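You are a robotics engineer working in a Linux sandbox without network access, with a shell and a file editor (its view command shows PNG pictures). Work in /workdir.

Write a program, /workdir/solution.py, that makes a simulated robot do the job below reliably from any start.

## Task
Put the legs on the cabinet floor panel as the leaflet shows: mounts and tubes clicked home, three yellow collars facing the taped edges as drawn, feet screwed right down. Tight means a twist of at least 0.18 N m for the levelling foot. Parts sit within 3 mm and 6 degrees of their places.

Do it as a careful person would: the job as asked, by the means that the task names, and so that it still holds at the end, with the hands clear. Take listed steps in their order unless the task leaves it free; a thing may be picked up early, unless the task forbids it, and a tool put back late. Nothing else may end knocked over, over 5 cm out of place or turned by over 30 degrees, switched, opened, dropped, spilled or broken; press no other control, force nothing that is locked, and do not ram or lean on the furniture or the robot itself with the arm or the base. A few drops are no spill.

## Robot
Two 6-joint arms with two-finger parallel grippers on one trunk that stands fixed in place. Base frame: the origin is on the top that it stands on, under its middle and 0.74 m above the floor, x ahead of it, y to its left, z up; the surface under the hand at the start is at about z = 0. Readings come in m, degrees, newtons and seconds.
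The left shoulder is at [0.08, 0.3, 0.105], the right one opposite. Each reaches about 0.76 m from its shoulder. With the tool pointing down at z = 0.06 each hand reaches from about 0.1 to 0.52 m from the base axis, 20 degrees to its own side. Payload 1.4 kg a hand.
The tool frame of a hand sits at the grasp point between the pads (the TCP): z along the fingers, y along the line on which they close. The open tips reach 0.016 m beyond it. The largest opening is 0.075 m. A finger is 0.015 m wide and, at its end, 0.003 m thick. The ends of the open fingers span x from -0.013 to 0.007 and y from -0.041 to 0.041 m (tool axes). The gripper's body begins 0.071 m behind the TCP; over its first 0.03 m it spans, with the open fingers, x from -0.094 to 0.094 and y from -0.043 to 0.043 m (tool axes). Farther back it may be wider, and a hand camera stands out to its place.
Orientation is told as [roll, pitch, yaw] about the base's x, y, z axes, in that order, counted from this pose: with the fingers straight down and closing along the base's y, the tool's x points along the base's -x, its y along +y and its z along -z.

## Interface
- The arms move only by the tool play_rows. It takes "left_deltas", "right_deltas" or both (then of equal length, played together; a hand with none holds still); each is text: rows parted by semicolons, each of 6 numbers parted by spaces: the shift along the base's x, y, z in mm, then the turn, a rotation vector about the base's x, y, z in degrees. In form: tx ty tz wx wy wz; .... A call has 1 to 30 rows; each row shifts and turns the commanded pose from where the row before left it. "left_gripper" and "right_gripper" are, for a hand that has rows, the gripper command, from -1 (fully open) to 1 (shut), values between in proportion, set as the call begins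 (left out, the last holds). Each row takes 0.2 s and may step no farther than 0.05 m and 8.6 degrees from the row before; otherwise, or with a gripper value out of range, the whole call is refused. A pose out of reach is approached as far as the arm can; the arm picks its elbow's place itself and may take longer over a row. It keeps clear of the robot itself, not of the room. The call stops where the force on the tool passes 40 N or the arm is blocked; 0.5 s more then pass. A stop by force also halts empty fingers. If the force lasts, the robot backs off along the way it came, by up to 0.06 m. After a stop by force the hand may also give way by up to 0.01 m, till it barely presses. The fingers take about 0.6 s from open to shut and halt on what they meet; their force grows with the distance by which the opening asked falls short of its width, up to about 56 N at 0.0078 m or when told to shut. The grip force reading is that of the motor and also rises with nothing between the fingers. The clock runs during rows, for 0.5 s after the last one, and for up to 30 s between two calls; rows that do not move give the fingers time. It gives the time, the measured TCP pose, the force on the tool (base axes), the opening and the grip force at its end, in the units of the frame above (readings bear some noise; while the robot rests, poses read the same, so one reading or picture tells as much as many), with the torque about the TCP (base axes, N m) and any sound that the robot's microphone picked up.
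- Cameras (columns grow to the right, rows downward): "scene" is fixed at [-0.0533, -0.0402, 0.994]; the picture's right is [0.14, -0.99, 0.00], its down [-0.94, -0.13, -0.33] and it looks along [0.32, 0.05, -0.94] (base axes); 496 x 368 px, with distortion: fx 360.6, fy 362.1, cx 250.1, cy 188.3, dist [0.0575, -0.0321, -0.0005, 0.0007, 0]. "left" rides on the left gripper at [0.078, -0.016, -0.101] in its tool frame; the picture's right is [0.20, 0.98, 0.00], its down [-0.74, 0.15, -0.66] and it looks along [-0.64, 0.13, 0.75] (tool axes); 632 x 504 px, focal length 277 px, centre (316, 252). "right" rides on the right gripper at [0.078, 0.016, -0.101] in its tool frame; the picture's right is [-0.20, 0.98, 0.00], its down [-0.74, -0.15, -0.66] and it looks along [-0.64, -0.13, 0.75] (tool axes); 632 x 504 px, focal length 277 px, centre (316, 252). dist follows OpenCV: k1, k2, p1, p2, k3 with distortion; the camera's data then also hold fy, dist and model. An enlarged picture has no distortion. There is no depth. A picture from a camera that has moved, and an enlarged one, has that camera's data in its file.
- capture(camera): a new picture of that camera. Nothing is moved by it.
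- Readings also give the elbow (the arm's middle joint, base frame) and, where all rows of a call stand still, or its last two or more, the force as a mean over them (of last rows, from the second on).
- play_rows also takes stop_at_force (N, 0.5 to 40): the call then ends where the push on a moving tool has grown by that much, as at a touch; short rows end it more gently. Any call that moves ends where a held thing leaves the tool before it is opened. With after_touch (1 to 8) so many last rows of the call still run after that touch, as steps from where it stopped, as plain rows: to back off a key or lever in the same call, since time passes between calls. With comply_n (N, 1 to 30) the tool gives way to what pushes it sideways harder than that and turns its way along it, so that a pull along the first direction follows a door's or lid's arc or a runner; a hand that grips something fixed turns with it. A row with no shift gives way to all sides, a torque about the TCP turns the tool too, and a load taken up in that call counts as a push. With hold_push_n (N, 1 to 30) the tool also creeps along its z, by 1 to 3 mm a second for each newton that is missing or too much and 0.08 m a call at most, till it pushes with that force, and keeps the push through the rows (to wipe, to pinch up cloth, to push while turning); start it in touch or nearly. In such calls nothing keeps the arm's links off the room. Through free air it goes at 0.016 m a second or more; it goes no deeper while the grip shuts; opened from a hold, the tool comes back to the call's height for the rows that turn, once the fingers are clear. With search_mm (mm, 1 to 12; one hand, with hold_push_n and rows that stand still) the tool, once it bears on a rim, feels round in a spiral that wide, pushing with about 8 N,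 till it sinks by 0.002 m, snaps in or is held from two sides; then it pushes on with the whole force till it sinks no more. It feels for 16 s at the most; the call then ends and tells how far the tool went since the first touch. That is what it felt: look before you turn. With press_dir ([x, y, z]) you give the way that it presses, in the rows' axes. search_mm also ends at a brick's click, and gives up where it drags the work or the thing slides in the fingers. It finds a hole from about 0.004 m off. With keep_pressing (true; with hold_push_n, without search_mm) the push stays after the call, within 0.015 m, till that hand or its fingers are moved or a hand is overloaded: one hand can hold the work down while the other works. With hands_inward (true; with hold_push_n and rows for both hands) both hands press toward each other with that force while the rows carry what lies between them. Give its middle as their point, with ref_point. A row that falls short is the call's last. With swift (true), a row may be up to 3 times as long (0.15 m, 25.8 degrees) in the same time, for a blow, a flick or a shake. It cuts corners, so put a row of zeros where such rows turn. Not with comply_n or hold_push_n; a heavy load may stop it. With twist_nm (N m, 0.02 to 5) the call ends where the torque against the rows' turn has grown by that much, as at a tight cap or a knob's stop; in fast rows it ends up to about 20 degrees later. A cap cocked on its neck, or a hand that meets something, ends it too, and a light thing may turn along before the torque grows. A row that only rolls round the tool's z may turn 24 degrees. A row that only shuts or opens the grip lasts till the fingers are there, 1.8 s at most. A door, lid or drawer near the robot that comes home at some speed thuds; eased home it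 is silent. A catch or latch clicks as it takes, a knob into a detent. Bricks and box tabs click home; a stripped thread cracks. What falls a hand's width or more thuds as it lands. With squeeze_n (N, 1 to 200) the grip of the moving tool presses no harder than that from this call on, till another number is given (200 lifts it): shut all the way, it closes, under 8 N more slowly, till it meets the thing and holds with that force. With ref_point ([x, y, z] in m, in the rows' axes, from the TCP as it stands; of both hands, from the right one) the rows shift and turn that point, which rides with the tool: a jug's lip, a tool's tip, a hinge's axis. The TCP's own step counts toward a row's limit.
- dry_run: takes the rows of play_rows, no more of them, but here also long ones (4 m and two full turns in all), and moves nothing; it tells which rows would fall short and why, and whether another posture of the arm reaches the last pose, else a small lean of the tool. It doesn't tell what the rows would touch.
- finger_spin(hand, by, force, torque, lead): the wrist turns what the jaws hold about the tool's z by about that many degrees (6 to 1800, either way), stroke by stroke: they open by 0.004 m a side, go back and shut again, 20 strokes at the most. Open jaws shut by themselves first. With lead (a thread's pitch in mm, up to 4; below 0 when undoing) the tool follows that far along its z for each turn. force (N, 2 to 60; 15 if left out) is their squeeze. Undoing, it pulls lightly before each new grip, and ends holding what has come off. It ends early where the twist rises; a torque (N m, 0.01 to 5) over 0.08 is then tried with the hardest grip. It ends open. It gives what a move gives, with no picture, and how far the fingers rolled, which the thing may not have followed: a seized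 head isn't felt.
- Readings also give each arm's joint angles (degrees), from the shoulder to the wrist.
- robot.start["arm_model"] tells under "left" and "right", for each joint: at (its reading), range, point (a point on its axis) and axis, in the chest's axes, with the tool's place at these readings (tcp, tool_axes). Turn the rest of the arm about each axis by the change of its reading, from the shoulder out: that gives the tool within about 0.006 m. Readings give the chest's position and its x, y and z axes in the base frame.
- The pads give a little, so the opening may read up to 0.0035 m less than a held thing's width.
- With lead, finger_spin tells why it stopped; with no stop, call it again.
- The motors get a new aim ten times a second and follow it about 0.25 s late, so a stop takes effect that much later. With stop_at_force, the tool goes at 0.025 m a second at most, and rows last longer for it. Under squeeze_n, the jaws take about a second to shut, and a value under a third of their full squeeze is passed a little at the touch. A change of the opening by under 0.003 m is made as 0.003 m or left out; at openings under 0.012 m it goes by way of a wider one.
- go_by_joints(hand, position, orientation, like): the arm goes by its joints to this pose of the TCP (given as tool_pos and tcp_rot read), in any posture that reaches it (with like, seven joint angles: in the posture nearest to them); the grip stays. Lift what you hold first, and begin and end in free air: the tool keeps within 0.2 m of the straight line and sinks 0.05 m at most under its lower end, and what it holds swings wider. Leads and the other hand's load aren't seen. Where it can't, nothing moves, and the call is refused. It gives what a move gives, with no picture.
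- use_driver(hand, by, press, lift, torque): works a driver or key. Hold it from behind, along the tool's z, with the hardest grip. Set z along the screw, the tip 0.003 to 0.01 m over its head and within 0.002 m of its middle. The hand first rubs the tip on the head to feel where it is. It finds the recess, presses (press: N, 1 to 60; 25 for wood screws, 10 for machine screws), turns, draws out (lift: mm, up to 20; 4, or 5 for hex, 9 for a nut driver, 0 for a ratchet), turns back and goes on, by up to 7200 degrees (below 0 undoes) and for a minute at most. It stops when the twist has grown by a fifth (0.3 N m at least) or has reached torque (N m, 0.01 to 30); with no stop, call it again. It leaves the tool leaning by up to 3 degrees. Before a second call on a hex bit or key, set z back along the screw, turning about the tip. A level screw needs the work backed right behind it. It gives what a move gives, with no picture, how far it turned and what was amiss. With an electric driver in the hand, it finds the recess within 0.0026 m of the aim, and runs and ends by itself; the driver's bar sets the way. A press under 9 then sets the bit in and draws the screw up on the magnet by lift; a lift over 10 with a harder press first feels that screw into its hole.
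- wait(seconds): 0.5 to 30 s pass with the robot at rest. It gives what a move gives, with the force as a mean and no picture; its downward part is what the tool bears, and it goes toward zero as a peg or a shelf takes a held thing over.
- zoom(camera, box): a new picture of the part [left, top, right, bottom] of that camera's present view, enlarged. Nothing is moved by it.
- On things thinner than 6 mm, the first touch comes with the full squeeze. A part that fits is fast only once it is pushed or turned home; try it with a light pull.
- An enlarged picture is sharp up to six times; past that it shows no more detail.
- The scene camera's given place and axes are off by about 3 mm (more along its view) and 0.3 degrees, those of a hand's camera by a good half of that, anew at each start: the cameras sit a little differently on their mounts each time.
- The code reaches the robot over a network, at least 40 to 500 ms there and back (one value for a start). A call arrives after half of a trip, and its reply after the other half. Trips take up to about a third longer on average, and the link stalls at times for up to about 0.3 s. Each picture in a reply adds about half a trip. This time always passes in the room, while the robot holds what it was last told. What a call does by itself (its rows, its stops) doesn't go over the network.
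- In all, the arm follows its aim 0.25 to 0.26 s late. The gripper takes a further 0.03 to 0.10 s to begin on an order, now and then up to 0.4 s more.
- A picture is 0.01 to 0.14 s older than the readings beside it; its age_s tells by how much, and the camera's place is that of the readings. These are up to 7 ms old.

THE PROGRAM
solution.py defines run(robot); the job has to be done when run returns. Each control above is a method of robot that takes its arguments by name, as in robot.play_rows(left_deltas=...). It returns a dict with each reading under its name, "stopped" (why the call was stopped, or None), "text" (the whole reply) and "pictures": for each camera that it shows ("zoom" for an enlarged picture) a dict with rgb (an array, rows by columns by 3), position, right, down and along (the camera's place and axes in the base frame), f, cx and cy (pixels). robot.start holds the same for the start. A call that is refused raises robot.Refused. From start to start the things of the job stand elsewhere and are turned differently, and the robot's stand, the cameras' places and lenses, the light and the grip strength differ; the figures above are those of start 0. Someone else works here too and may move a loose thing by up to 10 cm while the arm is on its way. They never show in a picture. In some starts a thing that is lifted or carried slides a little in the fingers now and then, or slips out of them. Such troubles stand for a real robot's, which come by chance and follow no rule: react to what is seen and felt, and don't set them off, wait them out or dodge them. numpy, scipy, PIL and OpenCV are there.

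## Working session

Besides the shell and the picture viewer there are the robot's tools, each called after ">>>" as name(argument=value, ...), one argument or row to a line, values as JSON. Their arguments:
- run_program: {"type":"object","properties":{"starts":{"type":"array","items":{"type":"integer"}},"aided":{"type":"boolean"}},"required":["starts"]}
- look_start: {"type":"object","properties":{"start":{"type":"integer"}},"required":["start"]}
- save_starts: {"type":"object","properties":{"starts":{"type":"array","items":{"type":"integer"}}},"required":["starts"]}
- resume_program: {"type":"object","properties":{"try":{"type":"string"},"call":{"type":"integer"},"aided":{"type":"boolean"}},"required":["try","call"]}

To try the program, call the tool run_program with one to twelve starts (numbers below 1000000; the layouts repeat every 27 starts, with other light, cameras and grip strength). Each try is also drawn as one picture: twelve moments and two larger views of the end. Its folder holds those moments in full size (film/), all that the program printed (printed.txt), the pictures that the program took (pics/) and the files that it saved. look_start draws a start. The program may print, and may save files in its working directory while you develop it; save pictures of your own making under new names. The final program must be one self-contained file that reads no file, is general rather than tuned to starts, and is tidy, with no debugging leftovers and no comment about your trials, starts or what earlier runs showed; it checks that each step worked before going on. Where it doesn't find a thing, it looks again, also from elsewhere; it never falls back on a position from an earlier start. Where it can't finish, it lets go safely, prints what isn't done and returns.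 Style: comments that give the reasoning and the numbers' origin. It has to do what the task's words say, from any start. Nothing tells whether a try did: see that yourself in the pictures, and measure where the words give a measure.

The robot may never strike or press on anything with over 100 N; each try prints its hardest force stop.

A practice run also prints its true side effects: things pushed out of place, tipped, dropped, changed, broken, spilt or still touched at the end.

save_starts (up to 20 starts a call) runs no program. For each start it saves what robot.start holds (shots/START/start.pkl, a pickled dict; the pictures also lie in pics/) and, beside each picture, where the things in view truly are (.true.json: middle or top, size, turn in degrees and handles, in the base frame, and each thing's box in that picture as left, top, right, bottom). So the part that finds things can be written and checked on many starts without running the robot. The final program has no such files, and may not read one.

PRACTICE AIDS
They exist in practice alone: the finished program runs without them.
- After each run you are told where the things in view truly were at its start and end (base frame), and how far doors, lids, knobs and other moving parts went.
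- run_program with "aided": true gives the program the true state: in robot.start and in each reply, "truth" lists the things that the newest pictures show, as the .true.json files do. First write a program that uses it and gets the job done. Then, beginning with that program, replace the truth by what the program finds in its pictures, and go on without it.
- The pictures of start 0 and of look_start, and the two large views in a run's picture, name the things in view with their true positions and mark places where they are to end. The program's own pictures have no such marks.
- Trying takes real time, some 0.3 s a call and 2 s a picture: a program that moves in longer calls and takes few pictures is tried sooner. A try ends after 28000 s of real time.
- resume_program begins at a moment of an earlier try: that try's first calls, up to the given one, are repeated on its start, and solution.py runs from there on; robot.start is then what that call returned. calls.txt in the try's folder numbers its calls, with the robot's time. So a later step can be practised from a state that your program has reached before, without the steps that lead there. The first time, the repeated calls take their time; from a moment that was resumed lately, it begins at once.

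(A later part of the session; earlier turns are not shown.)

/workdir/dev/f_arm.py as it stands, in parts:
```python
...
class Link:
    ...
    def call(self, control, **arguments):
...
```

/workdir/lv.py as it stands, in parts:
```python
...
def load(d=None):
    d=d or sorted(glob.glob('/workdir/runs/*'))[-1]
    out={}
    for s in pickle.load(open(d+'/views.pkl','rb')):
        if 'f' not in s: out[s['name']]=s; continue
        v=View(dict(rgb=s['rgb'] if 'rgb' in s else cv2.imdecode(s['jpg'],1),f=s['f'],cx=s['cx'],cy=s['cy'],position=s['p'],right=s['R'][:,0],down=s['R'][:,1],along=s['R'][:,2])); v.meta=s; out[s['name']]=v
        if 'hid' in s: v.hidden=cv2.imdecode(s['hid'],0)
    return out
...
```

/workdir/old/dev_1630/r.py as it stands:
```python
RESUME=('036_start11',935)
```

>>> run_program(
  starts=[108,109,110,111,115,116,117,120,126,127],
)

```text
start 108: the program ran to its end; ended at 1793 s after 1169 calls; force stops 0; side effects: none; picture: runs/058_start108/film.png
truly, at the start (base frame, m): cabinet floor panel middle [0.29, 0.059, 0.009], turned -91.0 degrees; plinth collar middle [0.395, 0.244, 0.012], turned -62.0 degrees; plinth collar middle [0.449, 0.342, 0.012], turned -95.0 degrees; plinth collar middle [0.487, 0.123, 0.012], turned -31.0 degrees; leg mount middle [0.197, 0.241, 0.018], turned -85.0 degrees; leg tube middle [0.374, -0.122, 0.052], turned -87.0 degrees; levelling foot middle [0.104, -0.063, 0.021], turned -75.0 degrees; leg mount middle [0.163, 0.356, 0.018], turned -104.0 degrees; leg tube middle [0.382, -0.211, 0.052], turned -77.0 degrees; levelling foot middle [0.182, -0.191, 0.021], turned -87.0 degrees; leg mount middle [0.292, 0.246, 0.018], turned -81.0 degrees; leg tube middle [0.502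, -0.155, 0.052], turned -104.0 degrees; levelling foot middle [0.278, -0.144, 0.021], turned -61.0 degrees; leg mount middle [0.286, 0.344, 0.018], turned -104.0 degrees; leg tube middle [0.485, -0.247, 0.052], turned -69.0 degrees; levelling foot middle [0.297, -0.257, 0.021], turned -83.0 degrees
truly, at the end (base frame, m): cabinet floor panel middle [0.289, 0.059, 0.009], turned -91.0 degrees; plinth collar middle [0.195, -0.031, 0.096], turned -91.0 degrees; plinth collar middle [0.197, 0.153, 0.096], turned -91.0 degrees; plinth collar middle [0.377, -0.041, 0.096], turned 0.0 degrees; leg mount middle [0.201, -0.031, 0.027], turned 178.0 degrees; leg tube middle [0.38, 0.15, 0.074], turned -52.0 degrees; levelling foot middle [0.38, 0.15, 0.121], turned 30.0 degrees; leg mount middle [0.204, 0.153, 0.027], turned -91.0 degrees; leg tube middle [0.201, -0.031, 0.074], turned -11.0 degrees; levelling foot middle [0.201, -0.031, 0.121], turned -42.0 degrees; leg mount middle [0.377, -0.034, 0.027], turned 179.0 degrees; leg tube middle [0.204, 0.153, 0.074], turned -46.0 degrees; levelling foot middle [0.204, 0.153, 0.121], turned -7.0 degrees; leg mount middle [0.38, 0.15, 0.027], turned -91.0 degrees; leg tube middle [0.377, -0.034, 0.074], turned -38.0 degrees; levelling foot middle [0.377, -0.034, 0.121], turned 11.0 degrees
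Looking again: stopped in row 4 (right hand): the held thing left the tool; the commanded pose is now the measured one.
Done: four legs are clicked home, with their collars and tight feet.

start 109: the program ran to its end; ended at 1590 s after 996 calls; force stops 0; side effects: none; picture: runs/058_start109/film.png
truly, at the start (base frame, m): cabinet floor panel middle [0.345, 0.148, 0.009], turned -87.0 degrees; plinth collar middle [0.406, 0.336, 0.012], turned -71.0 degrees; plinth collar middle [0.404, 0.423, 0.012], turned -111.0 degrees; plinth collar middle [0.478, 0.378, 0.012], turned -4.0 degrees; leg mount middle [0.157, 0.302, 0.018], turned -100.0 degrees; leg tube middle [0.388, -0.037, 0.052], turned -99.0 degrees; levelling foot middle [0.144, 0.007, 0.021], turned -105.0 degrees; leg mount middle [0.151, 0.44, 0.018], turned -114.0 degrees; leg tube middle [0.389, -0.166, 0.052], turned -85.0 degrees; levelling foot middle [0.123, -0.114, 0.021], turned -95.0 degrees; leg mount middle [0.271, 0.346, 0.018], turned -59.0 degrees; leg tube middle [0.451, -0.032, 0.052], turned -96.0 degrees; levelling foot middle [0.299, -0.044, 0.021], turned -104.0 degrees; leg mount middle [0.248, 0.456, 0.018], turned -83.0 degrees; leg tube middle [0.591, -0.072, 0.052], turned -56.0 degrees; levelling foot middle [0.213, -0.079, 0.021], turned -60.0 degrees
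truly, at the end (base frame, m): cabinet floor panel middle [0.344, 0.146, 0.009], turned -88.0 degrees; plinth collar middle [0.254, 0.051, 0.096], turned -88.0 degrees; plinth collar middle [0.247, 0.236, 0.096], turned -89.0 degrees; plinth collar middle [0.437, 0.051, 0.096], turned 2.0 degrees; leg mount middle [0.253, 0.235, 0.027], turned -179.0 degrees; leg tube middle [0.253, 0.235, 0.074], turned -100.0 degrees; levelling foot middle [0.436, 0.058, 0.121], turned -53.0 degrees; leg mount middle [0.26, 0.051, 0.027], turned -178.0 degrees; leg tube middle [0.26, 0.051, 0.074], turned -42.0 degrees; levelling foot middle [0.253, 0.235, 0.121], turned -32.0 degrees; leg mount middle [0.43, 0.242, 0.027], turned -88.0 degrees; leg tube middle [0.43, 0.242, 0.074], turned -63.0 degrees; levelling foot middle [0.26, 0.051, 0.121], turned -117.0 degrees; leg mount middle [0.436, 0.058, 0.027], turned -178.0 degrees; leg tube middle [0.436, 0.058, 0.074], turned -95.0 degrees; levelling foot middle [0.43, 0.242, 0.121], turned -9.0 degrees
Done: four legs are clicked home, with their collars and tight feet.

start 110: the program ran to its end; ended at 1718 s after 1061 calls; force stops 0; side effects: none; picture: runs/058_start110/film.png
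truly, at the start (base frame, m): cabinet floor panel middle [0.313, 0.137, 0.009], turned -85.0 degrees; plinth collar middle [0.38, 0.326, 0.012], turned -85.0 degrees; plinth collar middle [0.446, 0.436, 0.012], turned -106.0 degrees; plinth collar middle [0.469, 0.329, 0.012], turned 12.0 degrees; leg mount middle [0.183, 0.347, 0.018], turned -62.0 degrees; leg tube middle [0.378, -0.046, 0.052], turned -93.0 degrees; levelling foot middle [0.189, -0.058, 0.021], turned -99.0 degrees; leg mount middle [0.167, 0.442, 0.018], turned -120.0 degrees; leg tube middle [0.381, -0.109, 0.052], turned -101.0 degrees; levelling foot middle [0.089, -0.098, 0.021], turned -60.0 degrees; leg mount middle [0.293, 0.349, 0.018], turned -93.0 degrees; leg tube middle [0.471, -0.049, 0.052], turned -119.0 degrees; levelling foot middle [0.289, -0.061, 0.021], turned -89.0 degrees; leg mount middle [0.305, 0.437, 0.018], turned -73.0 degrees; leg tube middle [0.549, -0.047, 0.052], turned -52.0 degrees; levelling foot middle [0.25, -0.162, 0.021], turned -111.0 degrees
truly, at the end (base frame, m): cabinet floor panel middle [0.313, 0.137, 0.009], turned -86.0 degrees; plinth collar middle [0.212, 0.221, 0.096], turned -86.0 degrees; plinth collar middle [0.227, 0.038, 0.096], turned -86.0 degrees; plinth collar middle [0.411, 0.043, 0.097], turned 7.0 degrees; leg mount middle [0.234, 0.038, 0.027], turned -176.0 degrees; leg tube middle [0.219, 0.222, 0.074], turned -61.0 degrees; levelling foot middle [0.219, 0.222, 0.121], turned -53.0 degrees; leg mount middle [0.219, 0.222, 0.027], turned -85.0 degrees; leg tube middle [0.234, 0.038, 0.074], turned -116.0 degrees; levelling foot middle [0.395, 0.235, 0.121], turned 10.0 degrees; leg mount middle [0.395, 0.235, 0.027], turned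 -85.0 degrees; leg tube middle [0.395, 0.235, 0.074], turned -95.0 degrees; levelling foot middle [0.234, 0.038, 0.121], turned -66.0 degrees; leg mount middle [0.409, 0.052, 0.027], turned -86.0 degrees; leg tube middle [0.409, 0.052, 0.074], turned 11.0 degrees; levelling foot middle [0.409, 0.052, 0.121], turned -80.0 degrees
Done: four legs are clicked home, with their collars and tight feet.

start 111: the program ran to its end; ended at 1741 s after 1115 calls; force stops 0; side effects: none; picture: runs/058_start111/film.png
truly, at the start (base frame, m): cabinet floor panel middle [0.35, 0.036, 0.009], turned -88.0 degrees; plinth collar middle [0.412, 0.243, 0.012], turned -76.0 degrees; plinth collar middle [0.437, 0.351, 0.012], turned -120.0 degrees; plinth collar middle [0.492, 0.231, 0.012], turned 3.0 degrees; leg mount middle [0.123, 0.195, 0.018], turned -97.0 degrees; leg tube middle [0.383, -0.159, 0.052], turned -81.0 degrees; levelling foot middle [0.122, -0.12, 0.021], turned -70.0 degrees; leg mount middle [0.21, 0.281, 0.018], turned -106.0 degrees; leg tube middle [0.393, -0.256, 0.052], turned -94.0 degrees; levelling foot middle [0.206, -0.229, 0.021], turned -105.0 degrees; leg mount middle [0.311, 0.243, 0.018], turned -82.0 degrees; leg tube middle [0.469, -0.145, 0.052], turned -106.0 degrees; levelling foot middle [0.306, -0.164, 0.021], turned -90.0 degrees; leg mount middle [0.319, 0.326, 0.018], turned -83.0 degrees; leg tube middle [0.497, -0.229, 0.052], turned -75.0 degrees; levelling foot middle [0.305, -0.257, 0.021], turned -87.0 degrees
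truly, at the end (base frame, m): cabinet floor panel middle [0.351, 0.037, 0.009], turned -88.0 degrees; plinth collar middle [0.26, -0.057, 0.096], turned -88.0 degrees; plinth collar middle [0.443, -0.06, 0.096], turned 2.0 degrees; plinth collar middle [0.254, 0.126, 0.096], turned -89.0 degrees; leg mount middle [0.261, 0.126, 0.027], turned -89.0 degrees; leg tube middle [0.436, 0.132, 0.074], turned -71.0 degrees; levelling foot middle [0.261, 0.126, 0.121], turned 130.0 degrees; leg mount middle [0.443, -0.052, 0.027], turned -178.0 degrees; leg tube middle [0.267, -0.058, 0.074], turned -48.0 degrees; levelling foot middle [0.443, -0.052, 0.121], turned -70.0 degrees; leg mount middle [0.436, 0.132, 0.027], turned -88.0 degrees; leg tube middle [0.261, 0.126, 0.074], turned -67.0 degrees; levelling foot middle [0.436, 0.132, 0.121], turned -92.0 degrees; leg mount middle [0.267, -0.058, 0.027], turned -178.0 degrees; leg tube middle [0.443, -0.052, 0.074], turned -53.0 degrees; levelling foot middle [0.267, -0.058, 0.121], turned -95.0 degrees
Done: four legs are clicked home, with their collars and tight feet.

start 115: the program ran to its end; ended at 1828 s after 1059 calls; force stops 0; side effects: none; picture: runs/058_start115/film.png
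truly, at the start (base frame, m): cabinet floor panel middle [0.292, 0.152, 0.009], turned -88.0 degrees; plinth collar middle [0.374, 0.333, 0.012], turned -89.0 degrees; plinth collar middle [0.458, 0.426, 0.012], turned -86.0 degrees; plinth collar middle [0.499, 0.355, 0.012], turned 23.0 degrees; leg mount middle [0.202, 0.34, 0.018], turned -72.0 degrees; leg tube middle [0.476, 0.053, 0.052], turned -86.0 degrees; levelling foot middle [0.104, 0.009, 0.021], turned -88.0 degrees; leg mount middle [0.177, 0.439, 0.018], turned -94.0 degrees; leg tube middle [0.396, -0.117, 0.052], turned -86.0 degrees; levelling foot middle [0.106, -0.088, 0.021], turned -67.0 degrees; leg mount middle [0.3, 0.335, 0.018], turned -95.0 degrees; leg tube middle [0.474, -0.032, 0.052], turned -71.0 degrees; levelling foot middle [0.252, -0.048, 0.021], turned -98.0 degrees; leg mount middle [0.277, 0.449, 0.018], turned -87.0 degrees; leg tube middle [0.485, -0.147, 0.052], turned -101.0 degrees; levelling foot middle [0.307, -0.155, 0.021], turned -95.0 degrees
truly, at the end (base frame, m): cabinet floor panel middle [0.292, 0.152, 0.009], turned -88.0 degrees; plinth collar middle [0.202, 0.057, 0.096], turned -88.0 degrees; plinth collar middle [0.196, 0.242, 0.096], turned -89.0 degrees; plinth collar middle [0.384, 0.054, 0.097], turned 0.0 degrees; leg mount middle [0.202, 0.241, 0.027], turned -89.0 degrees; leg tube middle [0.202, 0.241, 0.074], turned -56.0 degrees; levelling foot middle [0.208, 0.057, 0.121], turned -61.0 degrees; leg mount middle [0.208, 0.057, 0.027], turned 92.0 degrees; leg tube middle [0.208, 0.057, 0.074], turned -42.0 degrees; levelling foot middle [0.202, 0.241, 0.121], turned 4.0 degrees; leg mount middle [0.378, 0.247, 0.027], turned -179.0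 degrees; leg tube middle [0.378, 0.247, 0.074], turned -54.0 degrees; levelling foot middle [0.378, 0.247, 0.121], turned -73.0 degrees; leg mount middle [0.384, 0.063, 0.027], turned -178.0 degrees; leg tube middle [0.384, 0.063, 0.074], turned -74.0 degrees; levelling foot middle [0.384, 0.063, 0.121], turned -78.0 degrees
Looking again: a mount isn't where it was.
Done: four legs are clicked home, with their collars and tight feet.

start 116: the program ran to its end; ended at 1843 s after 1014 calls; force stops 0; side effects: none; picture: runs/058_start116/film.png
truly, at the start (base frame, m): cabinet floor panel middle [0.327, 0.034, 0.009], turned -89.0 degrees; plinth collar middle [0.415, 0.211, 0.012], turned -79.0 degrees; plinth collar middle [0.465, 0.332, 0.012], turned -122.0 degrees; plinth collar middle [0.51, 0.152, 0.012], turned 21.0 degrees; leg mount middle [0.164, 0.232, 0.018], turned -81.0 degrees; leg tube middle [0.401, -0.143, 0.052], turned -85.0 degrees; levelling foot middle [0.135, -0.083, 0.021], turned -61.0 degrees; leg mount middle [0.186, 0.344, 0.018], turned -96.0 degrees; leg tube middle [0.398, -0.253, 0.052], turned -101.0 degrees; levelling foot middle [0.228, -0.161, 0.021], turned -94.0 degrees; leg mount middle [0.318, 0.238, 0.018], turned -97.0 degrees; leg tube middle [0.483, -0.152, 0.052], turned -99.0 degrees; levelling foot middle [0.336, -0.154, 0.021], turned -89.0 degrees; leg mount middle [0.309, 0.339, 0.018], turned -94.0 degrees; leg tube middle [0.509, -0.24, 0.052], turned -86.0 degrees; levelling foot middle [0.253, -0.259, 0.021], turned -108.0 degrees
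truly, at the end (base frame, m): cabinet floor panel middle [0.326, 0.035, 0.009], turned -89.0 degrees; plinth collar middle [0.231, 0.126, 0.096], turned -90.0 degrees; plinth collar middle [0.234, -0.057, 0.096], turned -90.0 degrees; plinth collar middle [0.416, -0.064, 0.096], turned 0.0 degrees; leg mount middle [0.414, 0.128, 0.027], turned -89.0 degrees; leg tube middle [0.414, 0.128, 0.074], turned -77.0 degrees; levelling foot middle [0.238, 0.126, 0.121], turned 11.0 degrees; leg mount middle [0.238, 0.126, 0.027], turned -180.0 degrees; leg tube middle [0.24, -0.058, 0.074], turned -59.0 degrees; levelling foot middle [0.414, 0.128, 0.121], turned -75.0 degrees; leg mount middle [0.24, -0.058, 0.027], turned -179.0 degrees; leg tube middle [0.416, -0.056, 0.074], turned -84.0 degrees; levelling foot middle [0.416, -0.056, 0.121], turned -85.0 degrees; leg mount middle [0.416, -0.056, 0.027], turned -179.0 degrees; leg tube middle [0.238, 0.126, 0.074], turned -18.0 degrees; levelling foot middle [0.24, -0.058, 0.121], turned -39.0 degrees
Done: four legs are clicked home, with their collars and tight feet.

start 117: the program ran to its end; ended at 1691 s after 1106 calls; force stops 0; side effects: none; picture: runs/058_start117/film.png
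truly, at the start (base frame, m): cabinet floor panel middle [0.365, 0.04, 0.009], turned -85.0 degrees; plinth collar middle [0.424, 0.236, 0.012], turned -78.0 degrees; plinth collar middle [0.468, 0.324, 0.012], turned -104.0 degrees; plinth collar middle [0.49, 0.253, 0.012], turned 0.0 degrees; leg mount middle [0.127, 0.145, 0.018], turned -105.0 degrees; leg tube middle [0.385, -0.159, 0.052], turned -89.0 degrees; levelling foot middle [0.126, -0.141, 0.021], turned -94.0 degrees; leg mount middle [0.208, 0.307, 0.018], turned -127.0 degrees; leg tube middle [0.394, -0.246, 0.052], turned -102.0 degrees; levelling foot middle [0.171, -0.234, 0.021], turned -74.0 degrees; leg mount middle [0.329, 0.243, 0.018], turned -88.0 degrees; leg tube middle [0.465, -0.144, 0.052], turned -86.0 degrees; levelling foot middle [0.302, -0.147, 0.021], turned -90.0 degrees; leg mount middle [0.306, 0.35, 0.018], turned -94.0 degrees; leg tube middle [0.486, -0.219, 0.052], turned -69.0 degrees; levelling foot middle [0.284, -0.231, 0.021], turned -91.0 degrees
truly, at the end (base frame, m): cabinet floor panel middle [0.364, 0.041, 0.009], turned -85.0 degrees; plinth collar middle [0.279, -0.059, 0.096], turned -85.0 degrees; plinth collar middle [0.264, 0.124, 0.096], turned -85.0 degrees; plinth collar middle [0.461, -0.051, 0.096], turned 3.0 degrees; leg mount middle [0.461, -0.043, 0.027], turned -175.0 degrees; leg tube middle [0.445, 0.14, 0.074], turned 18.0 degrees; levelling foot middle [0.27, 0.125, 0.121], turned -17.0 degrees; leg mount middle [0.445, 0.14, 0.027], turned -175.0 degrees; leg tube middle [0.286, -0.059, 0.074], turned -68.0 degrees; levelling foot middle [0.286, -0.059, 0.121], turned -22.0 degrees; leg mount middle [0.286, -0.059, 0.027], turned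 -175.0 degrees; leg tube middle [0.461, -0.043, 0.074], turned -77.0 degrees; levelling foot middle [0.445, 0.14, 0.121], turned -66.0 degrees; leg mount middle [0.27, 0.125, 0.027], turned -85.0 degrees; leg tube middle [0.27, 0.125, 0.074], turned -22.0 degrees; levelling foot middle [0.461, -0.043, 0.121], turned -58.0 degrees
Done: four legs are clicked home, with their collars and tight feet.

start 120: the program ran to its end; ended at 2175 s after 1056 calls; force stops 0; side effects: none; picture: runs/058_start120/film.png
truly, at the start (base frame, m): cabinet floor panel middle [0.302, 0.138, 0.009], turned -92.0 degrees; plinth collar middle [0.489, 0.236, 0.012], turned -93.0 degrees; plinth collar middle [0.392, 0.32, 0.012], turned -124.0 degrees; plinth collar middle [0.431, 0.429, 0.012], turned 32.0 degrees; leg mount middle [0.194, 0.351, 0.018], turned -99.0 degrees; leg tube middle [0.37, -0.047, 0.052], turned -93.0 degrees; levelling foot middle [0.217, -0.046, 0.021], turned -95.0 degrees; leg mount middle [0.153, 0.447, 0.018], turned -119.0 degrees; leg tube middle [0.377, -0.149, 0.052], turned -106.0 degrees; levelling foot middle [0.166, -0.126, 0.021], turned -78.0 degrees; leg mount middle [0.297, 0.35, 0.018], turned -112.0 degrees; leg tube middle [0.494, -0.058, 0.052], turned -104.0 degrees; levelling foot middle [0.295, -0.046, 0.021], turned -97.0 degrees; leg mount middle [0.32, 0.453, 0.018], turned -100.0 degrees; leg tube middle [0.478, -0.169, 0.052], turned -72.0 degrees; levelling foot middle [0.282, -0.148, 0.021], turned -65.0 degrees
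truly, at the end (base frame, m): cabinet floor panel middle [0.3, 0.139, 0.009], turned -92.0 degrees; plinth collar middle [0.386, 0.037, 0.096], turned -2.0 degrees; plinth collar middle [0.21, 0.234, 0.096], turned -93.0 degrees; plinth collar middle [0.204, 0.05, 0.096], turned -92.0 degrees; leg mount middle [0.393, 0.227, 0.027], turned 178.0 degrees; leg tube middle [0.217, 0.234, 0.074], turned -58.0 degrees; levelling foot middle [0.21, 0.05, 0.121], turned -124.0 degrees; leg mount middle [0.217, 0.234, 0.027], turned -92.0 degrees; leg tube middle [0.386, 0.043, 0.074], turned -87.0 degrees; levelling foot middle [0.393, 0.227, 0.121], turned -19.0 degrees; leg mount middle [0.21, 0.05, 0.027], turned 179.0 degrees; leg tube middle [0.393, 0.227, 0.074], turned -97.0 degrees; levelling foot middle [0.217, 0.234, 0.121], turned -101.0 degrees; leg mount middle [0.386, 0.044, 0.027], turned 88.0 degrees; leg tube middle [0.21, 0.05, 0.074], turned -24.0 degrees; levelling foot middle [0.386, 0.043, 0.121], turned -48.0 degrees
Done: four legs are clicked home, with their collars and tight feet.

start 126: the program ran to its end; ended at 1812 s after 1117 calls; force stops 0; side effects: none; picture: runs/058_start126/film.png
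truly, at the start (base frame, m): cabinet floor panel middle [0.307, 0.043, 0.009], turned -97.0 degrees; plinth collar middle [0.403, 0.231, 0.012], turned -80.0 degrees; plinth collar middle [0.366, 0.325, 0.012], turned -83.0 degrees; plinth collar middle [0.45, 0.317, 0.012], turned -17.0 degrees; leg mount middle [0.105, 0.137, 0.018], turned -116.0 degrees; leg tube middle [0.38, -0.151, 0.052], turned -81.0 degrees; levelling foot middle [0.21, -0.155, 0.021], turned -85.0 degrees; leg mount middle [0.183, 0.342, 0.018], turned -63.0 degrees; leg tube middle [0.375, -0.215, 0.052], turned -90.0 degrees; levelling foot middle [0.216, -0.232, 0.021], turned -91.0 degrees; leg mount middle [0.32, 0.238, 0.018], turned -84.0 degrees; leg tube middle [0.447, -0.15, 0.052], turned -107.0 degrees; levelling foot middle [0.296, -0.153, 0.021], turned -90.0 degrees; leg mount middle [0.224, 0.245, 0.018], turned -89.0 degrees; leg tube middle [0.446, -0.282, 0.052], turned -94.0 degrees; levelling foot middle [0.309, -0.231, 0.021], turned -94.0 degrees
truly, at the end (base frame, m): cabinet floor panel middle [0.307, 0.043, 0.009], turned -97.0 degrees; plinth collar middle [0.203, -0.037, 0.096], turned -97.0 degrees; plinth collar middle [0.225, 0.146, 0.096], turned -97.0 degrees; plinth collar middle [0.383, -0.066, 0.096], turned -7.0 degrees; leg mount middle [0.21, -0.038, 0.027], turned -98.0 degrees; leg tube middle [0.406, 0.124, 0.074], turned -16.0 degrees; levelling foot middle [0.406, 0.124, 0.121], turned -65.0 degrees; leg mount middle [0.231, 0.145, 0.027], turned -97.0 degrees; leg tube middle [0.21, -0.038, 0.074], turned -81.0 degrees; levelling foot middle [0.21, -0.038, 0.121], turned -26.0 degrees; leg mount middle [0.406, 0.124, 0.027], turned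 -97.0 degrees; leg tube middle [0.384, -0.059, 0.074], turned -90.0 degrees; levelling foot middle [0.231, 0.145, 0.121], turned -42.0 degrees; leg mount middle [0.384, -0.059, 0.027], turned 173.0 degrees; leg tube middle [0.231, 0.145, 0.074], turned -25.0 degrees; levelling foot middle [0.384, -0.059, 0.121], turned -71.0 degrees
Done: four legs are clicked home, with their collars and tight feet.

start 127: the program ran to its end; ended at 2040 s after 1056 calls; force stops 0; side effects: none; picture: runs/058_start127/film.png
truly, at the start (base frame, m): cabinet floor panel middle [0.3, 0.049, 0.009], turned -87.0 degrees; plinth collar middle [0.369, 0.248, 0.012], turned -89.0 degrees; plinth collar middle [0.392, 0.332, 0.012], turned -106.0 degrees; plinth collar middle [0.464, 0.283, 0.012], turned 1.0 degrees; leg mount middle [0.108, 0.158, 0.018], turned -69.0 degrees; leg tube middle [0.366, -0.133, 0.052], turned -89.0 degrees; levelling foot middle [0.192, -0.147, 0.021], turned -56.0 degrees; leg mount middle [0.227, 0.32, 0.018], turned -72.0 degrees; leg tube middle [0.403, -0.213, 0.052], turned -95.0 degrees; levelling foot middle [0.109, -0.165, 0.021], turned -95.0 degrees; leg mount middle [0.287, 0.237, 0.018], turned -91.0 degrees; leg tube middle [0.495, -0.086, 0.052], turned -102.0 degrees; levelling foot middle [0.286, -0.157, 0.021], turned -99.0 degrees; leg mount middle [0.313, 0.349, 0.018], turned -85.0 degrees; leg tube middle [0.495, -0.175, 0.052], turned -66.0 degrees; levelling foot middle [0.293, -0.257, 0.021], turned -70.0 degrees
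truly, at the end (base frame, m): cabinet floor panel middle [0.3, 0.049, 0.009], turned -87.0 degrees; plinth collar middle [0.211, -0.046, 0.096], turned -87.0 degrees; plinth collar middle [0.203, 0.138, 0.096], turned -89.0 degrees; plinth collar middle [0.393, -0.046, 0.096], turned 3.0 degrees; leg mount middle [0.209, 0.137, 0.027], turned -88.0 degrees; leg tube middle [0.385, 0.145, 0.074], turned -54.0 degrees; levelling foot middle [0.209, 0.137, 0.121], turned -37.0 degrees; leg mount middle [0.385, 0.145, 0.027], turned -87.0 degrees; leg tube middle [0.217, -0.047, 0.074], turned -49.0 degrees; levelling foot middle [0.393, -0.039, 0.121], turned -107.0 degrees; leg mount middle [0.217, -0.047, 0.027], turned -178.0 degrees; leg tube middle [0.209, 0.137, 0.074], turned -50.0 degrees; levelling foot middle [0.385, 0.145, 0.121], turned -85.0 degrees; leg mount middle [0.393, -0.039, 0.027], turned -178.0 degrees; leg tube middle [0.393, -0.039, 0.074], turned -43.0 degrees; levelling foot middle [0.217, -0.047, 0.121], turned -84.0 degrees
Looking again: a mount isn't where it was.
Done: four legs are clicked home, with their collars and tight feet.
```

```bash
cd /workdir; for s in 110 115; do echo == $s; grep -n "MOVE collar\|fitted collar\|   collar\|home\|sunk" runs/058_start$s/log.txt | awk '/MOVE collar/{f=1} f' | cut -c1-170; done; grep -h "again\|tight" runs/058_start*/log.txt | grep -v panel | tr -s ' ' | tr '\n' ';' | cut -c1-2500
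```

```text
== 110
151:MOVE collar 3 left 1.1 [387.68 324.96   0.43] lean 8 t 466.2 plans 0 (0, 0) goal [218.78 221.21  84.  ] 0
157:   sunk 54 [-0.14  0.82 -0.31] [ 0.2 -1.7  6.8]
158:   home -0.1 [ 0.2 -1.7  6.8] 8
160:MOVE collar 2 left 4.2 [455.55 433.44  -1.68] lean 8 t 560.0 plans 0 (0, 0) goal [233.87  37.29  84.  ] 0
166:   sunk 54 [ 0.48  1.5  -0.12] [ 1.8 -2.6  6. ]
167:   home -0.4 [ 1.8 -2.6  6. ] 8
169:MOVE collar 0 left 5.9 [467.69 334.86   0.71] lean 50 t 609.2 plans 0 (0, 0) goal [410.23  50.81  84.  ] 0
176:   sunk 54 [ 0.73 -0.31  0.21] [-0.7  0.3  4.1]
177:   home 0.3 [-0.7  0.3  4.1] 8
180:   fitted collar 0 0.91 0.19 [-0.64 -0.24  0.44] 0.3
181:   collar 0 0.3 0.4
184:   fitted collar 2 0.92 0.19 [-0.04  0.09 -0.03] -1.0
185:   collar 2 -1.0 0.0
188:   fitted collar 3 0.99 0.19 [-0.27 -0.33 -1.35] 0.3
189:   collar 3 0.3 0.0
197:   sunk 14 [ 0.6   0.22 16.03] [ 0.4 -1.5  1.9]
198:   home 15.9 [ 0.4 -1.5  1.9] 8
292:   fitted collar 3 0.97 0.18 [-0.05 -0.55 -0.97] 1.0
293:   collar 3 1.0 0.0
302:   sunk 14 [ 0.1  -0.03 14.44] [0.4 4.1 2.6]
303:   home 14.7 [0.4 4.1 2.6] 8
392:   fitted collar 2 0.99 0.18 [ 0.45 -0.04 -0.68] -1.1
393:   collar 2 -1.1 0.0
403:   sunk 12 [ 0.21 -0.15 16.49] [0.8 0.2 0.5]
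404:   home 17.2 [0.8 0.2 0.5] 8
504:   sunk 12 [-1.03  0.16 15.88] [ 1.7 -0.8  1.4]
505:   home 16.2 [ 1.7 -0.8  1.4] 8
597:   fitted collar 0 0.93 0.2 [-0.96 -0.61  0.03] 1.8
598:   collar 0 1.8 0.0
601:   fitted collar 2 1.0 0.18 [ 0.48  0.08 -0.69] -0.9
602:   collar 2 -0.9 0.0
605:   fitted collar 3 0.97 0.18 [-0.13 -0.67 -0.86] 0.0
606:   collar 3 0.0 0.0
== 115
183:MOVE collar 3 left 0.8 [465.04 425.86  -0.15] lean 15 t 599.4 plans 0 (0, 0) goal [201.08 241.86  84.  ] 0
189:   sunk 54 [0.78 0.06 0.08] [-0.2  1.3  8.1]
190:   home 0.1 [-0.2  1.3  8.1] 8
192:MOVE collar 2 left 2.7 [381.79 332.83  -0.68] lean 0 t 645.3 plans 0 (0, 0) goal [207.61  57.58  84.  ] 0
199:   sunk 54 [ 0.09  0.46 -1.07] [ 1.7 -0.8  5.5]
200:   home -1.0 [ 1.7 -0.8  5.5] 8
202:MOVE collar 0 left 5.5 [497.52 361.38  -1.93] lean 35 t 694.8 plans 0 (0, 0) goal [383.79  62.58  84.  ] 0
211:   sunk 54 [ 1.07 -0.69  0.85] [ 2.1 -0.2  6.3]
212:   home -0.8 [ 2.1 -0.2  6.3] 8
215:   fitted collar 0 0.98 0.19 [-0.52 -0.2  -0.5 ] 0.7
216:   collar 0 0.7 0.0
219:   fitted collar 2 0.93 0.19 [-0.37 -0.1   0.06] -0.3
220:   collar 2 -0.3 0.1
223:   fitted collar 3 0.99 0.19 [ 0.83 -0.5  -1.32] -0.1
224:   collar 3 -0.1 0.0
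232:   sunk 14 [ 0.47 -0.31 16.22] [0.4 1.  0. ]
233:   home 16.7 [0.4 1.  0. ] 8
324:   fitted collar 3 0.99 0.18 [ 0.58 -0.2  -0.91] -0.9
325:   collar 3 -0.9 0.0
334:   sunk 14 [-0.63 -0.46 16.57] [1.6 0.8 1. ]
335:   home 17.7 [1.6 0.8 1. ] 8
429:   sunk 9 [-0.26  0.47 16.67] [ 1.7 -0.2  0.8]
430:   home 15.9 [ 1.7 -0.2  0.8] 8
517:   fitted collar 0 0.9 0.19 [-0.58 -0.38 -0.74] -1.7
518:   collar 0 -1.7 0.0
526:   sunk 14 [-0.72  1.04 14.76] [ 0.9 -1.4  0.6]
527:   home 13.9 [ 0.9 -1.4  0.6] 8
617:   fitted collar 0 0.93 0.2 [-0.63 -0.42 -0.82] -1.9
618:   collar 0 -1.9 0.0
621:   fitted collar 2 0.97 0.18 [ 0.33 -0.11 -0.73] 0.1
622:   collar 2 0.1 0.0
625:   fitted collar 3 0.99 0.18 [ 0.55 -0.24 -0.89] -0.8
626:   collar 3 -0.8 0.0
 again 0.45; tight 0.39; again 0.43; tight 0.43; again 0.52; tight 0.49; again 0.51; tight 0.45; again 0.47; again 0.44; again 0.56; tight 0.52; again 0.47; tight 0.45; again 0.53; tight 0.41; again 0.57; tight 0.5; again 0.45; tight 0.43; again 0.43; tight 0.4; again 0.44; tight 0.41; again 0.47; tight 0.42; again 0.46; tight 0.42; again 0.49; tight 0.45; again 0.43; tight 0.39; again 0.51; tight 0.51; again 0.52; tight 0.42; again 0.51; tight 0.52; again 0.45; again 0.44; tight 0.49; again 0.45; tight 0.47; again 0.48; tight 0.44; again 0.43; again 0.5; tight 0.46; again 0.44; tight 0.42; again 0.49; tight 0.45; again 0.47; tight 0.45; again 0.43; again 0.47; tight 0.43; again 0.52; tight 0.52; again 0.48; tight 0.46; again 0.57; tight 0.49; again 0.46; again 0.47; tight 0.42; again 0.43; again 0.45; again 0.46; tight 0.44; again 0.43; tight 0.39; again 0.46; tight 0.44; again 0.61; tight 0.5; again 0.5; tight 0.51; again 0.46; tight 0.41; again 0.45; tight 0.4; again 0.46; again 0.49; tight 0.45; again 0.56; tight 0.48; again 0.44;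 again 0.48; again 0.49; tight 0.44;
```

View /workdir/runs/058_start110/film.png

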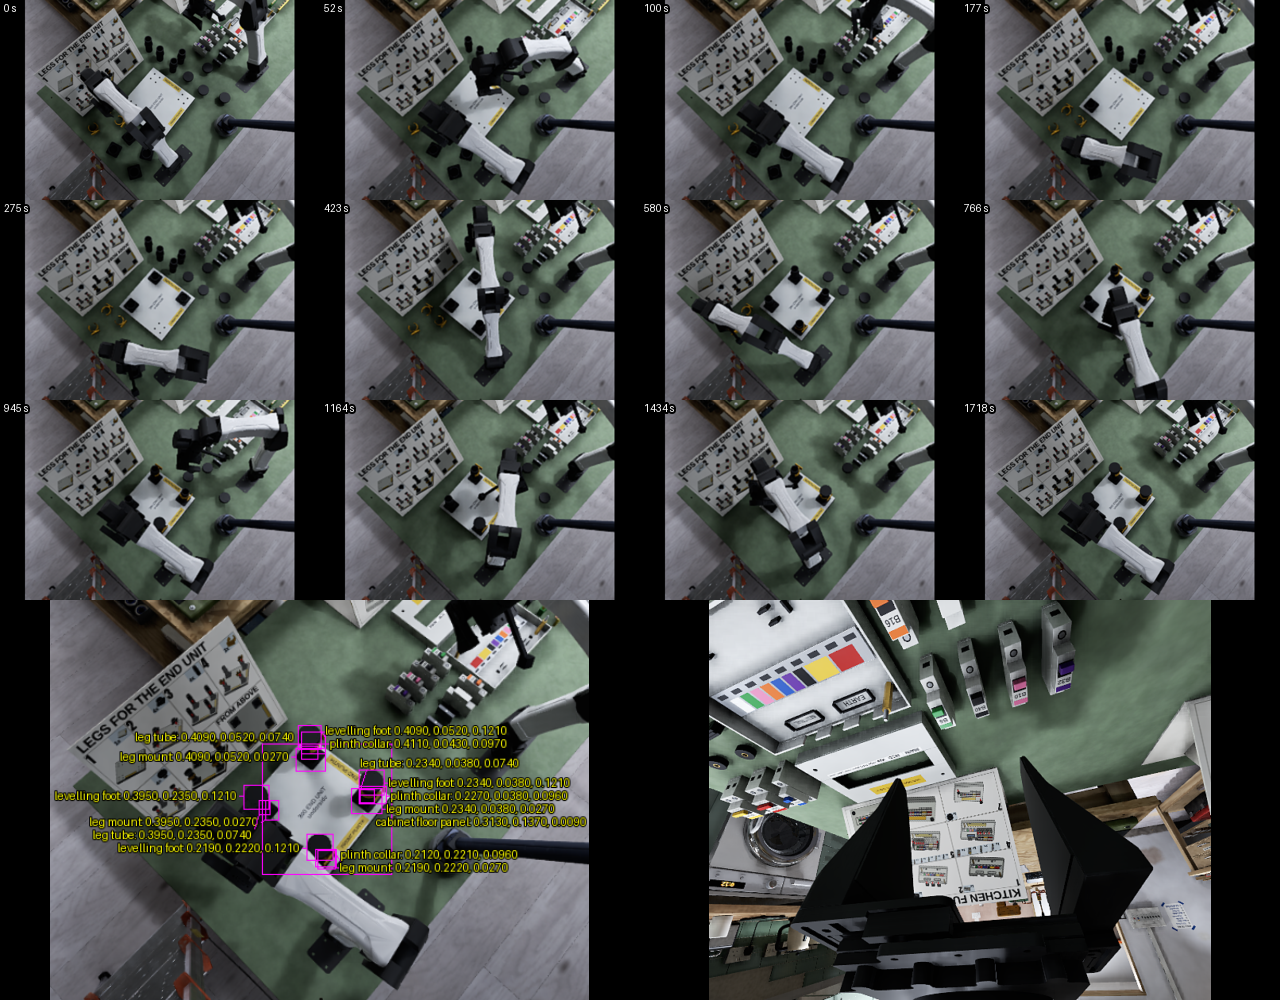

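```bash
cd /workdir && grep -H "true.*collar" runs/*/log.txt | tr -s ' ' | tail -70 | cut -c6-120; ls shots | head -3; ls shots/54; python3 -c "
import json;d=json.load(open('start0/pics/000_scene.true.json')) if __import__('os').path.exists('start0/pics/000_scene.true.json') else json.load(open('shots/54/pics/000_scene.true.json'))
for t in (d if isinstance(d,list) else d.get('things',d)): print(t)" | cut -c1-400 | head -30
```

```text
046_start18/log.txt: true 425 plinth collar 0 [ 0.6 0.77 181. 90. ]
046_start18/log.txt: true 434 plinth collar 0 [ 2.71 -0.98 143. 91. ]
046_start18/log.txt: true 994 plinth collar 0 [ 1.71 -0.1 96. 90. ]
046_start18/log.txt: true 996 plinth collar 0 [ 1.59 -0.1 96. 91. ]
046_start18/log.txt: true 997 plinth collar 0 [ 1.71 -0.1 96. 90. ]
046_start18/log.txt: true 1015 plinth collar 0 [ 1.59 -0.1 96. 91. ]
046_start4/log.txt: true 426 plinth collar 3 [ 2.36 1.6 178. -2. ]
046_start4/log.txt: true 431 plinth collar 3 [ 0.44 -0.35 141. -1. ]
046_start4/log.txt: true 432 plinth collar 3 [ 1.4 0.8 139. 0. ]
046_start4/log.txt: true 459 plinth collar 2 [ -0.24 2.63 180. 0. ]
046_start4/log.txt: true 464 plinth collar 2 [ -0.14 -0.48 150. -1. ]
046_start4/log.txt: true 466 plinth collar 2 [ -1.13 -0.4 143. 0. ]
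046_start4/log.txt: true 587 plinth collar 0 [ 0.32 1.73 179. 91. ]
046_start4/log.txt: true 1060 plinth collar 0 [ 0.51 -0.27 96. 90. ]
046_start6/log.txt: true 469 plinth collar 3 [ 1.01 0.57 175. -1. ]
046_start6/log.txt: true 474 plinth collar 3 [ 3.07 -0.17 140. -0. ]
046_start6/log.txt: true 485 plinth collar 3 [ 1.01 0.57 96. -1. ]
046_start6/log.txt: true 501 plinth collar 2 [ 3.93 -0.67 177. -1. ]
046_start6/log.txt: true 502 plinth collar 2 [ 1.8 1.3 158. -0. ]
046_start6/log.txt: true 509 plinth collar 2 [ 0.87 0.35 140. 1. ]
046_start6/log.txt: true 521 plinth collar 2 [-0.19 1.16 96. -0. ]
046_start6/log.txt: true 604 plinth collar 0 [ -0.68 -1.46 184. 89. ]
046_start6/log.txt: true 606 plinth collar 0 [ 0.34 -3.39 162. 90. ]
046_start6/log.txt: true 625 plinth collar 0 [-0.75 -0.46 96. 89. ]
046_start7/log.txt: true 321 plinth collar 3 [ 1.83 -0.7 176. -0. ]
046_start7/log.txt: true 326 plinth collar 3 [ 2.86 0.14 140. -1. ]
046_start7/log.txt: true 354 plinth collar 0 [ -0.21 -1.42 181. 88. ]
046_start7/log.txt: true 356 plinth collar 0 [ 0.68 -1.45 150. 89. ]
046_start7/log.txt: true 359 plinth collar 0 [ 0.51 0.55 142. 91. ]
046_start7/log.txt: true 433 plinth collar 2 [ 1.44 0.2 183. -0. ]
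046_start7/log.txt: true 476 plinth collar 2 [ 0.4 -0.65 96. 1. ]
046_start7/log.txt: true 595 plinth collar 2 [ 0.41 -0.77 96. -0. ]
046_start7/log.txt: true 665 plinth collar 3 [ 1.86 0.06 96. -2. ]
046_start7/log.txt: true 669 plinth collar 2 [ 0.4 -0.65 96. 1. ]
046_start7/log.txt: true 735 plinth collar 2 [ 0.41 -0.77 96. -0. ]
046_start7/log.txt: true 886 plinth collar 0 [ 0.59 -0.45 96. 90. ]
046_start7/log.txt: true 902 plinth collar 0 [ 0.48 -0.45 96. 91. ]
046_start7/log.txt: true 908 plinth collar 0 [ 0.59 -0.45 96. 90. ]
046_start7/log.txt: true 915 plinth collar 0 [ 0.48 -0.45 96. 91. ]
046_start7/log.txt: true 965 plinth collar 2 [ 0.4 -0.65 96. 1. ]
046_start7/log.txt: true 966 plinth collar 2 [ 0.41 -0.77 96. -0. ]
046_start7/log.txt: true 971 plinth collar 2 [ 0.4 -0.65 96. 1. ]
046_start7/log.txt: true 973 plinth collar 2 [ 0.44 0.23 96. -0. ]
046_start7/log.txt: true 985 plinth collar 2 [ 0.4 -0.65 96. 1. ]
046_start7/log.txt: true 987 plinth collar 2 [ 0.44 0.23 96. -0. ]
046_start7/log.txt: true 994 plinth collar 2 [ 0.44 0.35 96. 1. ]
046_start7/log.txt: true 995 plinth collar 2 [ 0.41 -0.77 96. -0. ]
046_start7/log.txt: true 1001 plinth collar 2 [ 0.4 -0.65 96. 1. ]
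046_start7/log.txt: true 1002 plinth collar 2 [ 0.41 -0.77 96. -0. ]
046_start7/log.txt: true 1009 plinth collar 2 [ 0.44 0.35 96. 1. ]
046_start7/log.txt: true 1010 plinth collar 2 [ 0.44 0.23 96. -0. ]
046_start7/log.txt: true 1017 plinth collar 2 [ 0.4 -0.65 96. 1. ]
046_start7/log.txt: true 1018 plinth collar 2 [ 0.41 -0.77 96. -0. ]
046_start9/log.txt: true 390 plinth collar 3 [ 1.67 3.35 146. -1. ]
046_start9/log.txt: true 393 plinth collar 3 [ 0.32 -0.43 141. 0. ]
046_start9/log.txt: true 416 plinth collar 2 [ 3.3 -0.39 176. 0. ]
046_start9/log.txt: true 423 plinth collar 2 [ -3.67 0.11 140. -1. ]
046_start9/log.txt: true 426 plinth collar 2 [ -1.59 1.05 145. 0. ]
046_start9/log.txt: true 437 plinth collar 2 [-0.6 0.84 96. -1. ]
046_start9/log.txt: true 569 plinth collar 0 [ 0.05 3.66 179. 90. ]
046_start9/log.txt: true 572 plinth collar 0 [ 0.17 3.66 162. 89. ]
046_start9/log.txt: true 947 plinth collar 3 [ 1.39 0.02 96. -4. ]
046_start9/log.txt: true 1360 plinth collar 0 [ 1.02 0.58 96. 88. ]
046_start9/log.txt: true 1361 plinth collar 0 [-0.09 0.67 96. 89. ]
046_start9/log.txt: true 1362 plinth collar 0 [ 0.02 0.67 96. 88. ]
046_start9/log.txt: true 1363 plinth collar 0 [-0.09 0.67 96. 89. ]
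046_start9/log.txt: true 1368 plinth collar 0 [ 0.02 0.67 96. 88. ]
046_start9/log.txt: true 1777 plinth collar 3 [ 1.38 -0.1 96. -5. ]
046_start9/log.txt: true 1918 plinth collar 3 [ 1.46 0.78 96. -6. ]
046_start9/log.txt: true 1921 plinth collar 3 [ 1.47 0.9 96. -5. ]
0
1
10
pics
start.pkl
{'name': 'cabinet floor panel', 'centre': [0.29, 0.059, 0.009], 'size': [0.264, 0.266, 0.018], 'yaw': -91.0, 'tilt': 0, 'foot_top_z': [0.0, 0.018], 'box': [182, 135, 292, 239]}
{'name': 'plinth collar', 'centre': [0.395, 0.244, 0.012], 'size': [0.042, 0.048, 0.024], 'yaw': -62.0, 'tilt': 0, 'foot_top_z': [0.0, 0.024], 'box': [181, 133, 197, 151]}
{'name': 'plinth collar', 'centre': [0.449, 0.342, 0.012], 'size': [0.042, 0.048, 0.024], 'yaw': -95.0, 'tilt': 0, 'foot_top_z': [0.0, 0.024], 'box': [158, 112, 173, 130]}
{'name': 'plinth collar', 'centre': [0.487, 0.123, 0.012], 'size': [0.042, 0.048, 0.024], 'yaw': -31.0, 'tilt': 0, 'foot_top_z': [0.0, 0.024], 'box': [225, 116, 244, 134]}
{'name': 'leg mount', 'centre': [0.197, 0.241, 0.018], 'size': [0.058, 0.058, 0.035], 'yaw': -85.0, 'tilt': 0, 'foot_top_z': [0.0, 0.035], 'box': [159, 190, 182, 211]}
{'name': 'leg tube', 'centre': [0.374, -0.122, 0.052], 'size': [0.042, 0.042, 0.104], 'yaw': -87.0, 'tilt': 0, 'foot_top_z': [0.0, 0.104], 'box': [297, 152, 315, 178]}
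{'name': 'levelling foot', 'centre': [0.104, -0.063, 0.021], 'size': [0.054, 0.054, 0.041], 'yaw': -75.0, 'tilt': 0, 'foot_top_z': [0.0, 0.041], 'box': [256, 243, 276, 264]}
{'name': 'leg mount', 'centre': [0.163, 0.356, 0.018], 'size': [0.058, 0.058, 0.035], 'yaw': -104.0, 'tilt': 0, 'foot_top_z': [0.0, 0.035], 'box': [135, 194, 142, 204]}
{'name': 'leg tube', 'centre': [0.382, -0.211, 0.052], 'size': [0.042, 0.042, 0.104], 'yaw': -77.0, 'tilt': 0, 'foot_top_z': [0.0, 0.104], 'box': [327, 156, 348, 182]}
{'name': 'levelling foot', 'centre': [0.182, -0.191, 0.021], 'size': [0.054, 0.054, 0.041], 'yaw': -87.0, 'tilt': 0, 'foot_top_z': [0.0, 0.041], 'box': [308, 226, 328, 246]}
{'name': 'leg mount', 'centre': [0.292, 0.246, 0.018], 'size': [0.058, 0.058, 0.035], 'yaw': -81.0, 'tilt': 0, 'foot_top_z': [0.0, 0.035], 'box': [168, 160, 190, 180]}
{'name': 'leg tube', 'centre': [0.502, -0.155, 0.052], 'size': [0.042, 0.042, 0.104], 'yaw': -104.0, 'tilt': 0, 'foot_top_z': [0.0, 0.104], 'box': [315, 116, 333, 143]}
{'name': 'levelling foot', 'centre': [0.278, -0.144, 0.021], 'size': [0.054, 0.054, 0.041], 'yaw': -61.0, 'tilt': 0, 'foot_top_z': [0.0, 0.041], 'box': [297, 191, 316, 209]}
{'name': 'leg mount', 'centre': [0.286, 0.344, 0.018], 'size': [0.058, 0.058, 0.035], 'yaw': -104.0, 'tilt': 0, 'foot_top_z': [0.0, 0.035], 'box': [135, 155, 160, 177]}
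{'name': 'leg tube', 'centre': [0.485, -0.247, 0.052], 'size': [0.042, 0.042, 0.104], 'yaw': -69.0, 'tilt': 0, 'foot_top_z': [0.0, 0.104], 'box': [344, 127, 362, 155]}
{'name': 'levelling foot', 'centre': [0.297, -0.257, 0.021], 'size': [0.054, 0.054, 0.041], 'yaw': -83.0, 'tilt': 0, 'foot_top_z': [0.0, 0.041], 'box': [337, 192, 357, 212]}
```

```bash
cd /workdir && cat rs.sh; cat dev/r.py; grep -n "^@" runs/058_start110/log.txt | tr '\n' ' ' | cut -c1-1200; echo; grep -n "^@" runs/058_start115/log.txt | tr '\n' ' ' | cut -c1-1200; sed -n 168,182p runs/058_start110/log.txt;  sed -n 201,216p runs/058_start115/log.txt
```

```text
echo "RESUME=('$1',$2)" > dev/r.py; shift; shift; sh bx.sh dev/r.py "$@"
RESUME=('047_start5',213)
1:@ 0 cpu 0 real 0 51:@ 94 cpu 19 real 299 63:@ 124 cpu 27 real 383 79:@ 163 cpu 32 real 492 91:@ 193 cpu 35 real 566 106:@ 226 cpu 41 real 656 119:@ 263 cpu 46 real 759 135:@ 302 cpu 49 real 852 150:@ 340 cpu 50 real 949 159:@ 375 cpu 55 real 1043 168:@ 410 cpu 59 real 1137 178:@ 447 cpu 71 real 1255 182:@ 451 cpu 71 real 1267 186:@ 454 cpu 72 real 1278 190:@ 456 cpu 72 real 1282 199:@ 477 cpu 80 real 1343 290:@ 593 cpu 83 real 1837 294:@ 597 cpu 84 real 1845 304:@ 625 cpu 90 real 1916 390:@ 741 cpu 94 real 2391 394:@ 745 cpu 95 real 2399 405:@ 774 cpu 100 real 2467 495:@ 896 cpu 105 real 2875 506:@ 927 cpu 108 real 2946 595:@ 1044 cpu 113 real 3426 599:@ 1049 cpu 114 real 3439 603:@ 1054 cpu 114 real 3451 607:@ 1058 cpu 114 real 3457 

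1:@ 0 cpu 0 real 0 41:@ 72 cpu 19 real 241 89:@ 136 cpu 37 real 421 101:@ 160 cpu 45 real 493 113:@ 192 cpu 50 real 588 128:@ 223 cpu 52 real 675 142:@ 261 cpu 59 real 785 156:@ 296 cpu 64 real 887 169:@ 330 cpu 67 real 990 182:@ 367 cpu 69 real 1091 191:@ 398 cpu 74 real 1176 201:@ 433 cpu 77 real 1269 213:@ 466 cpu 91 real 1381 217:@ 470 cpu 91 real 1394 221:@ 473 cpu 91 real 1405 225:@ 475 cpu 91 real 1411 234:@ 501 cpu 99 real 1484 322:@ 609 cpu 103 real 1978 326:@ 613 cpu 103 real 1984 336:@ 637 cpu 109 real 2051 421:@ 757 cpu 113 real 2544 431:@ 784 cpu 119 real 2611 515:@ 898 cpu 124 real 3029 519:@ 903 cpu 124 real 3045 528:@ 928 cpu 128 real 3115 615:@ 1043 cpu 134 real 3574 619:@ 1048 cpu 134 real 3586 623:@ 1052 cpu 135 real 3598 627:@ 1056 cpu 135 real 3605 
@ 410 cpu 59 real 1137
MOVE collar 0 left 5.9 [467.69 334.86   0.71] lean 50 t 609.2 plans 0 (0, 0) goal [410.23  50.81  84.  ] 0
   loose 0.87 0.25 [ 1.17  0.52 -0.42] 0.5
   grip 0.0423 [-1.8  0.3 -0.2] [-0.93  0.   -0.6 ]
   held 1.0 0.14 [-0.3   0.13 -1.37] [ 1.04 -0.71  0.82] y 0.15
   panel 0.99 0.24 [-0.19 -1.    0.14] -0.62
      settle 1 [-0.84 -1.69 -2.79  0.1   0.4   0.09]
   aim (0, 0) [-0.41 -0.56 43.99]
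   sunk 54 [ 0.73 -0.31  0.21] [-0.7  0.3  4.1]
   home 0.3 [-0.7  0.3  4.1] 8
@ 447 cpu 71 real 1255
   panel 0.91 1.42 [ 0.28  1.3  -0.22] 0.6
   fitted collar 0 0.91 0.19 [-0.64 -0.24  0.44] 0.3
   collar 0 0.3 0.4
@ 451 cpu 71 real 1267
@ 433 cpu 77 real 1269
MOVE collar 0 left 5.5 [497.52 361.38  -1.93] lean 35 t 694.8 plans 0 (0, 0) goal [383.79  62.58  84.  ] 0
   loose 0.9 0.29 [-0.06 -1.18  0.14] 0.8
      settle 1 [ 2.36 -1.17  3.91  0.28 -0.29  0.2 ]
   grip 0.0423 [1.8 0.3 1.2] [-0.62 -0.01  0.18]
   held 0.95 0.16 [-0.16  0.2  -2.67] [-0.27 -0.75  0.59] y 0.01
   panel 0.98 0.36 [-0.4  -0.61 -1.66] -0.06
      settle 1 [-1.24 -0.76 -4.75  0.77  1.29  0.07]
      settle 2 [ 1.    0.92  2.94 -0.25 -0.21 -0.26]
   aim (0, 0) [-0.36 -0.23 45.22]
   sunk 54 [ 1.07 -0.69  0.85] [ 2.1 -0.2  6.3]
   home -0.8 [ 2.1 -0.2  6.3] 8
@ 466 cpu 91 real 1381
   panel 0.89 1.39 [ 1.48 -0.59 -1.33] -0.14
   fitted collar 0 0.98 0.19 [-0.52 -0.2  -0.5 ] 0.7
   collar 0 0.7 0.0
```

```bash
cd /workdir && cat > dev/e17.py <<'E'
def resumed(job):
    for cam in ('scene','left','right'):
        r=job.link.call('capture',camera=cam)
        for t in r.get('truth',[]):
            if 'collar' in t['name'] or 'tube' in t['name']: print(cam,{k:v for k,v in t.items() if k!='box'})
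E
sh rs.sh 058_start110 1058 dev/e17.py
```

```text
(no output)
```

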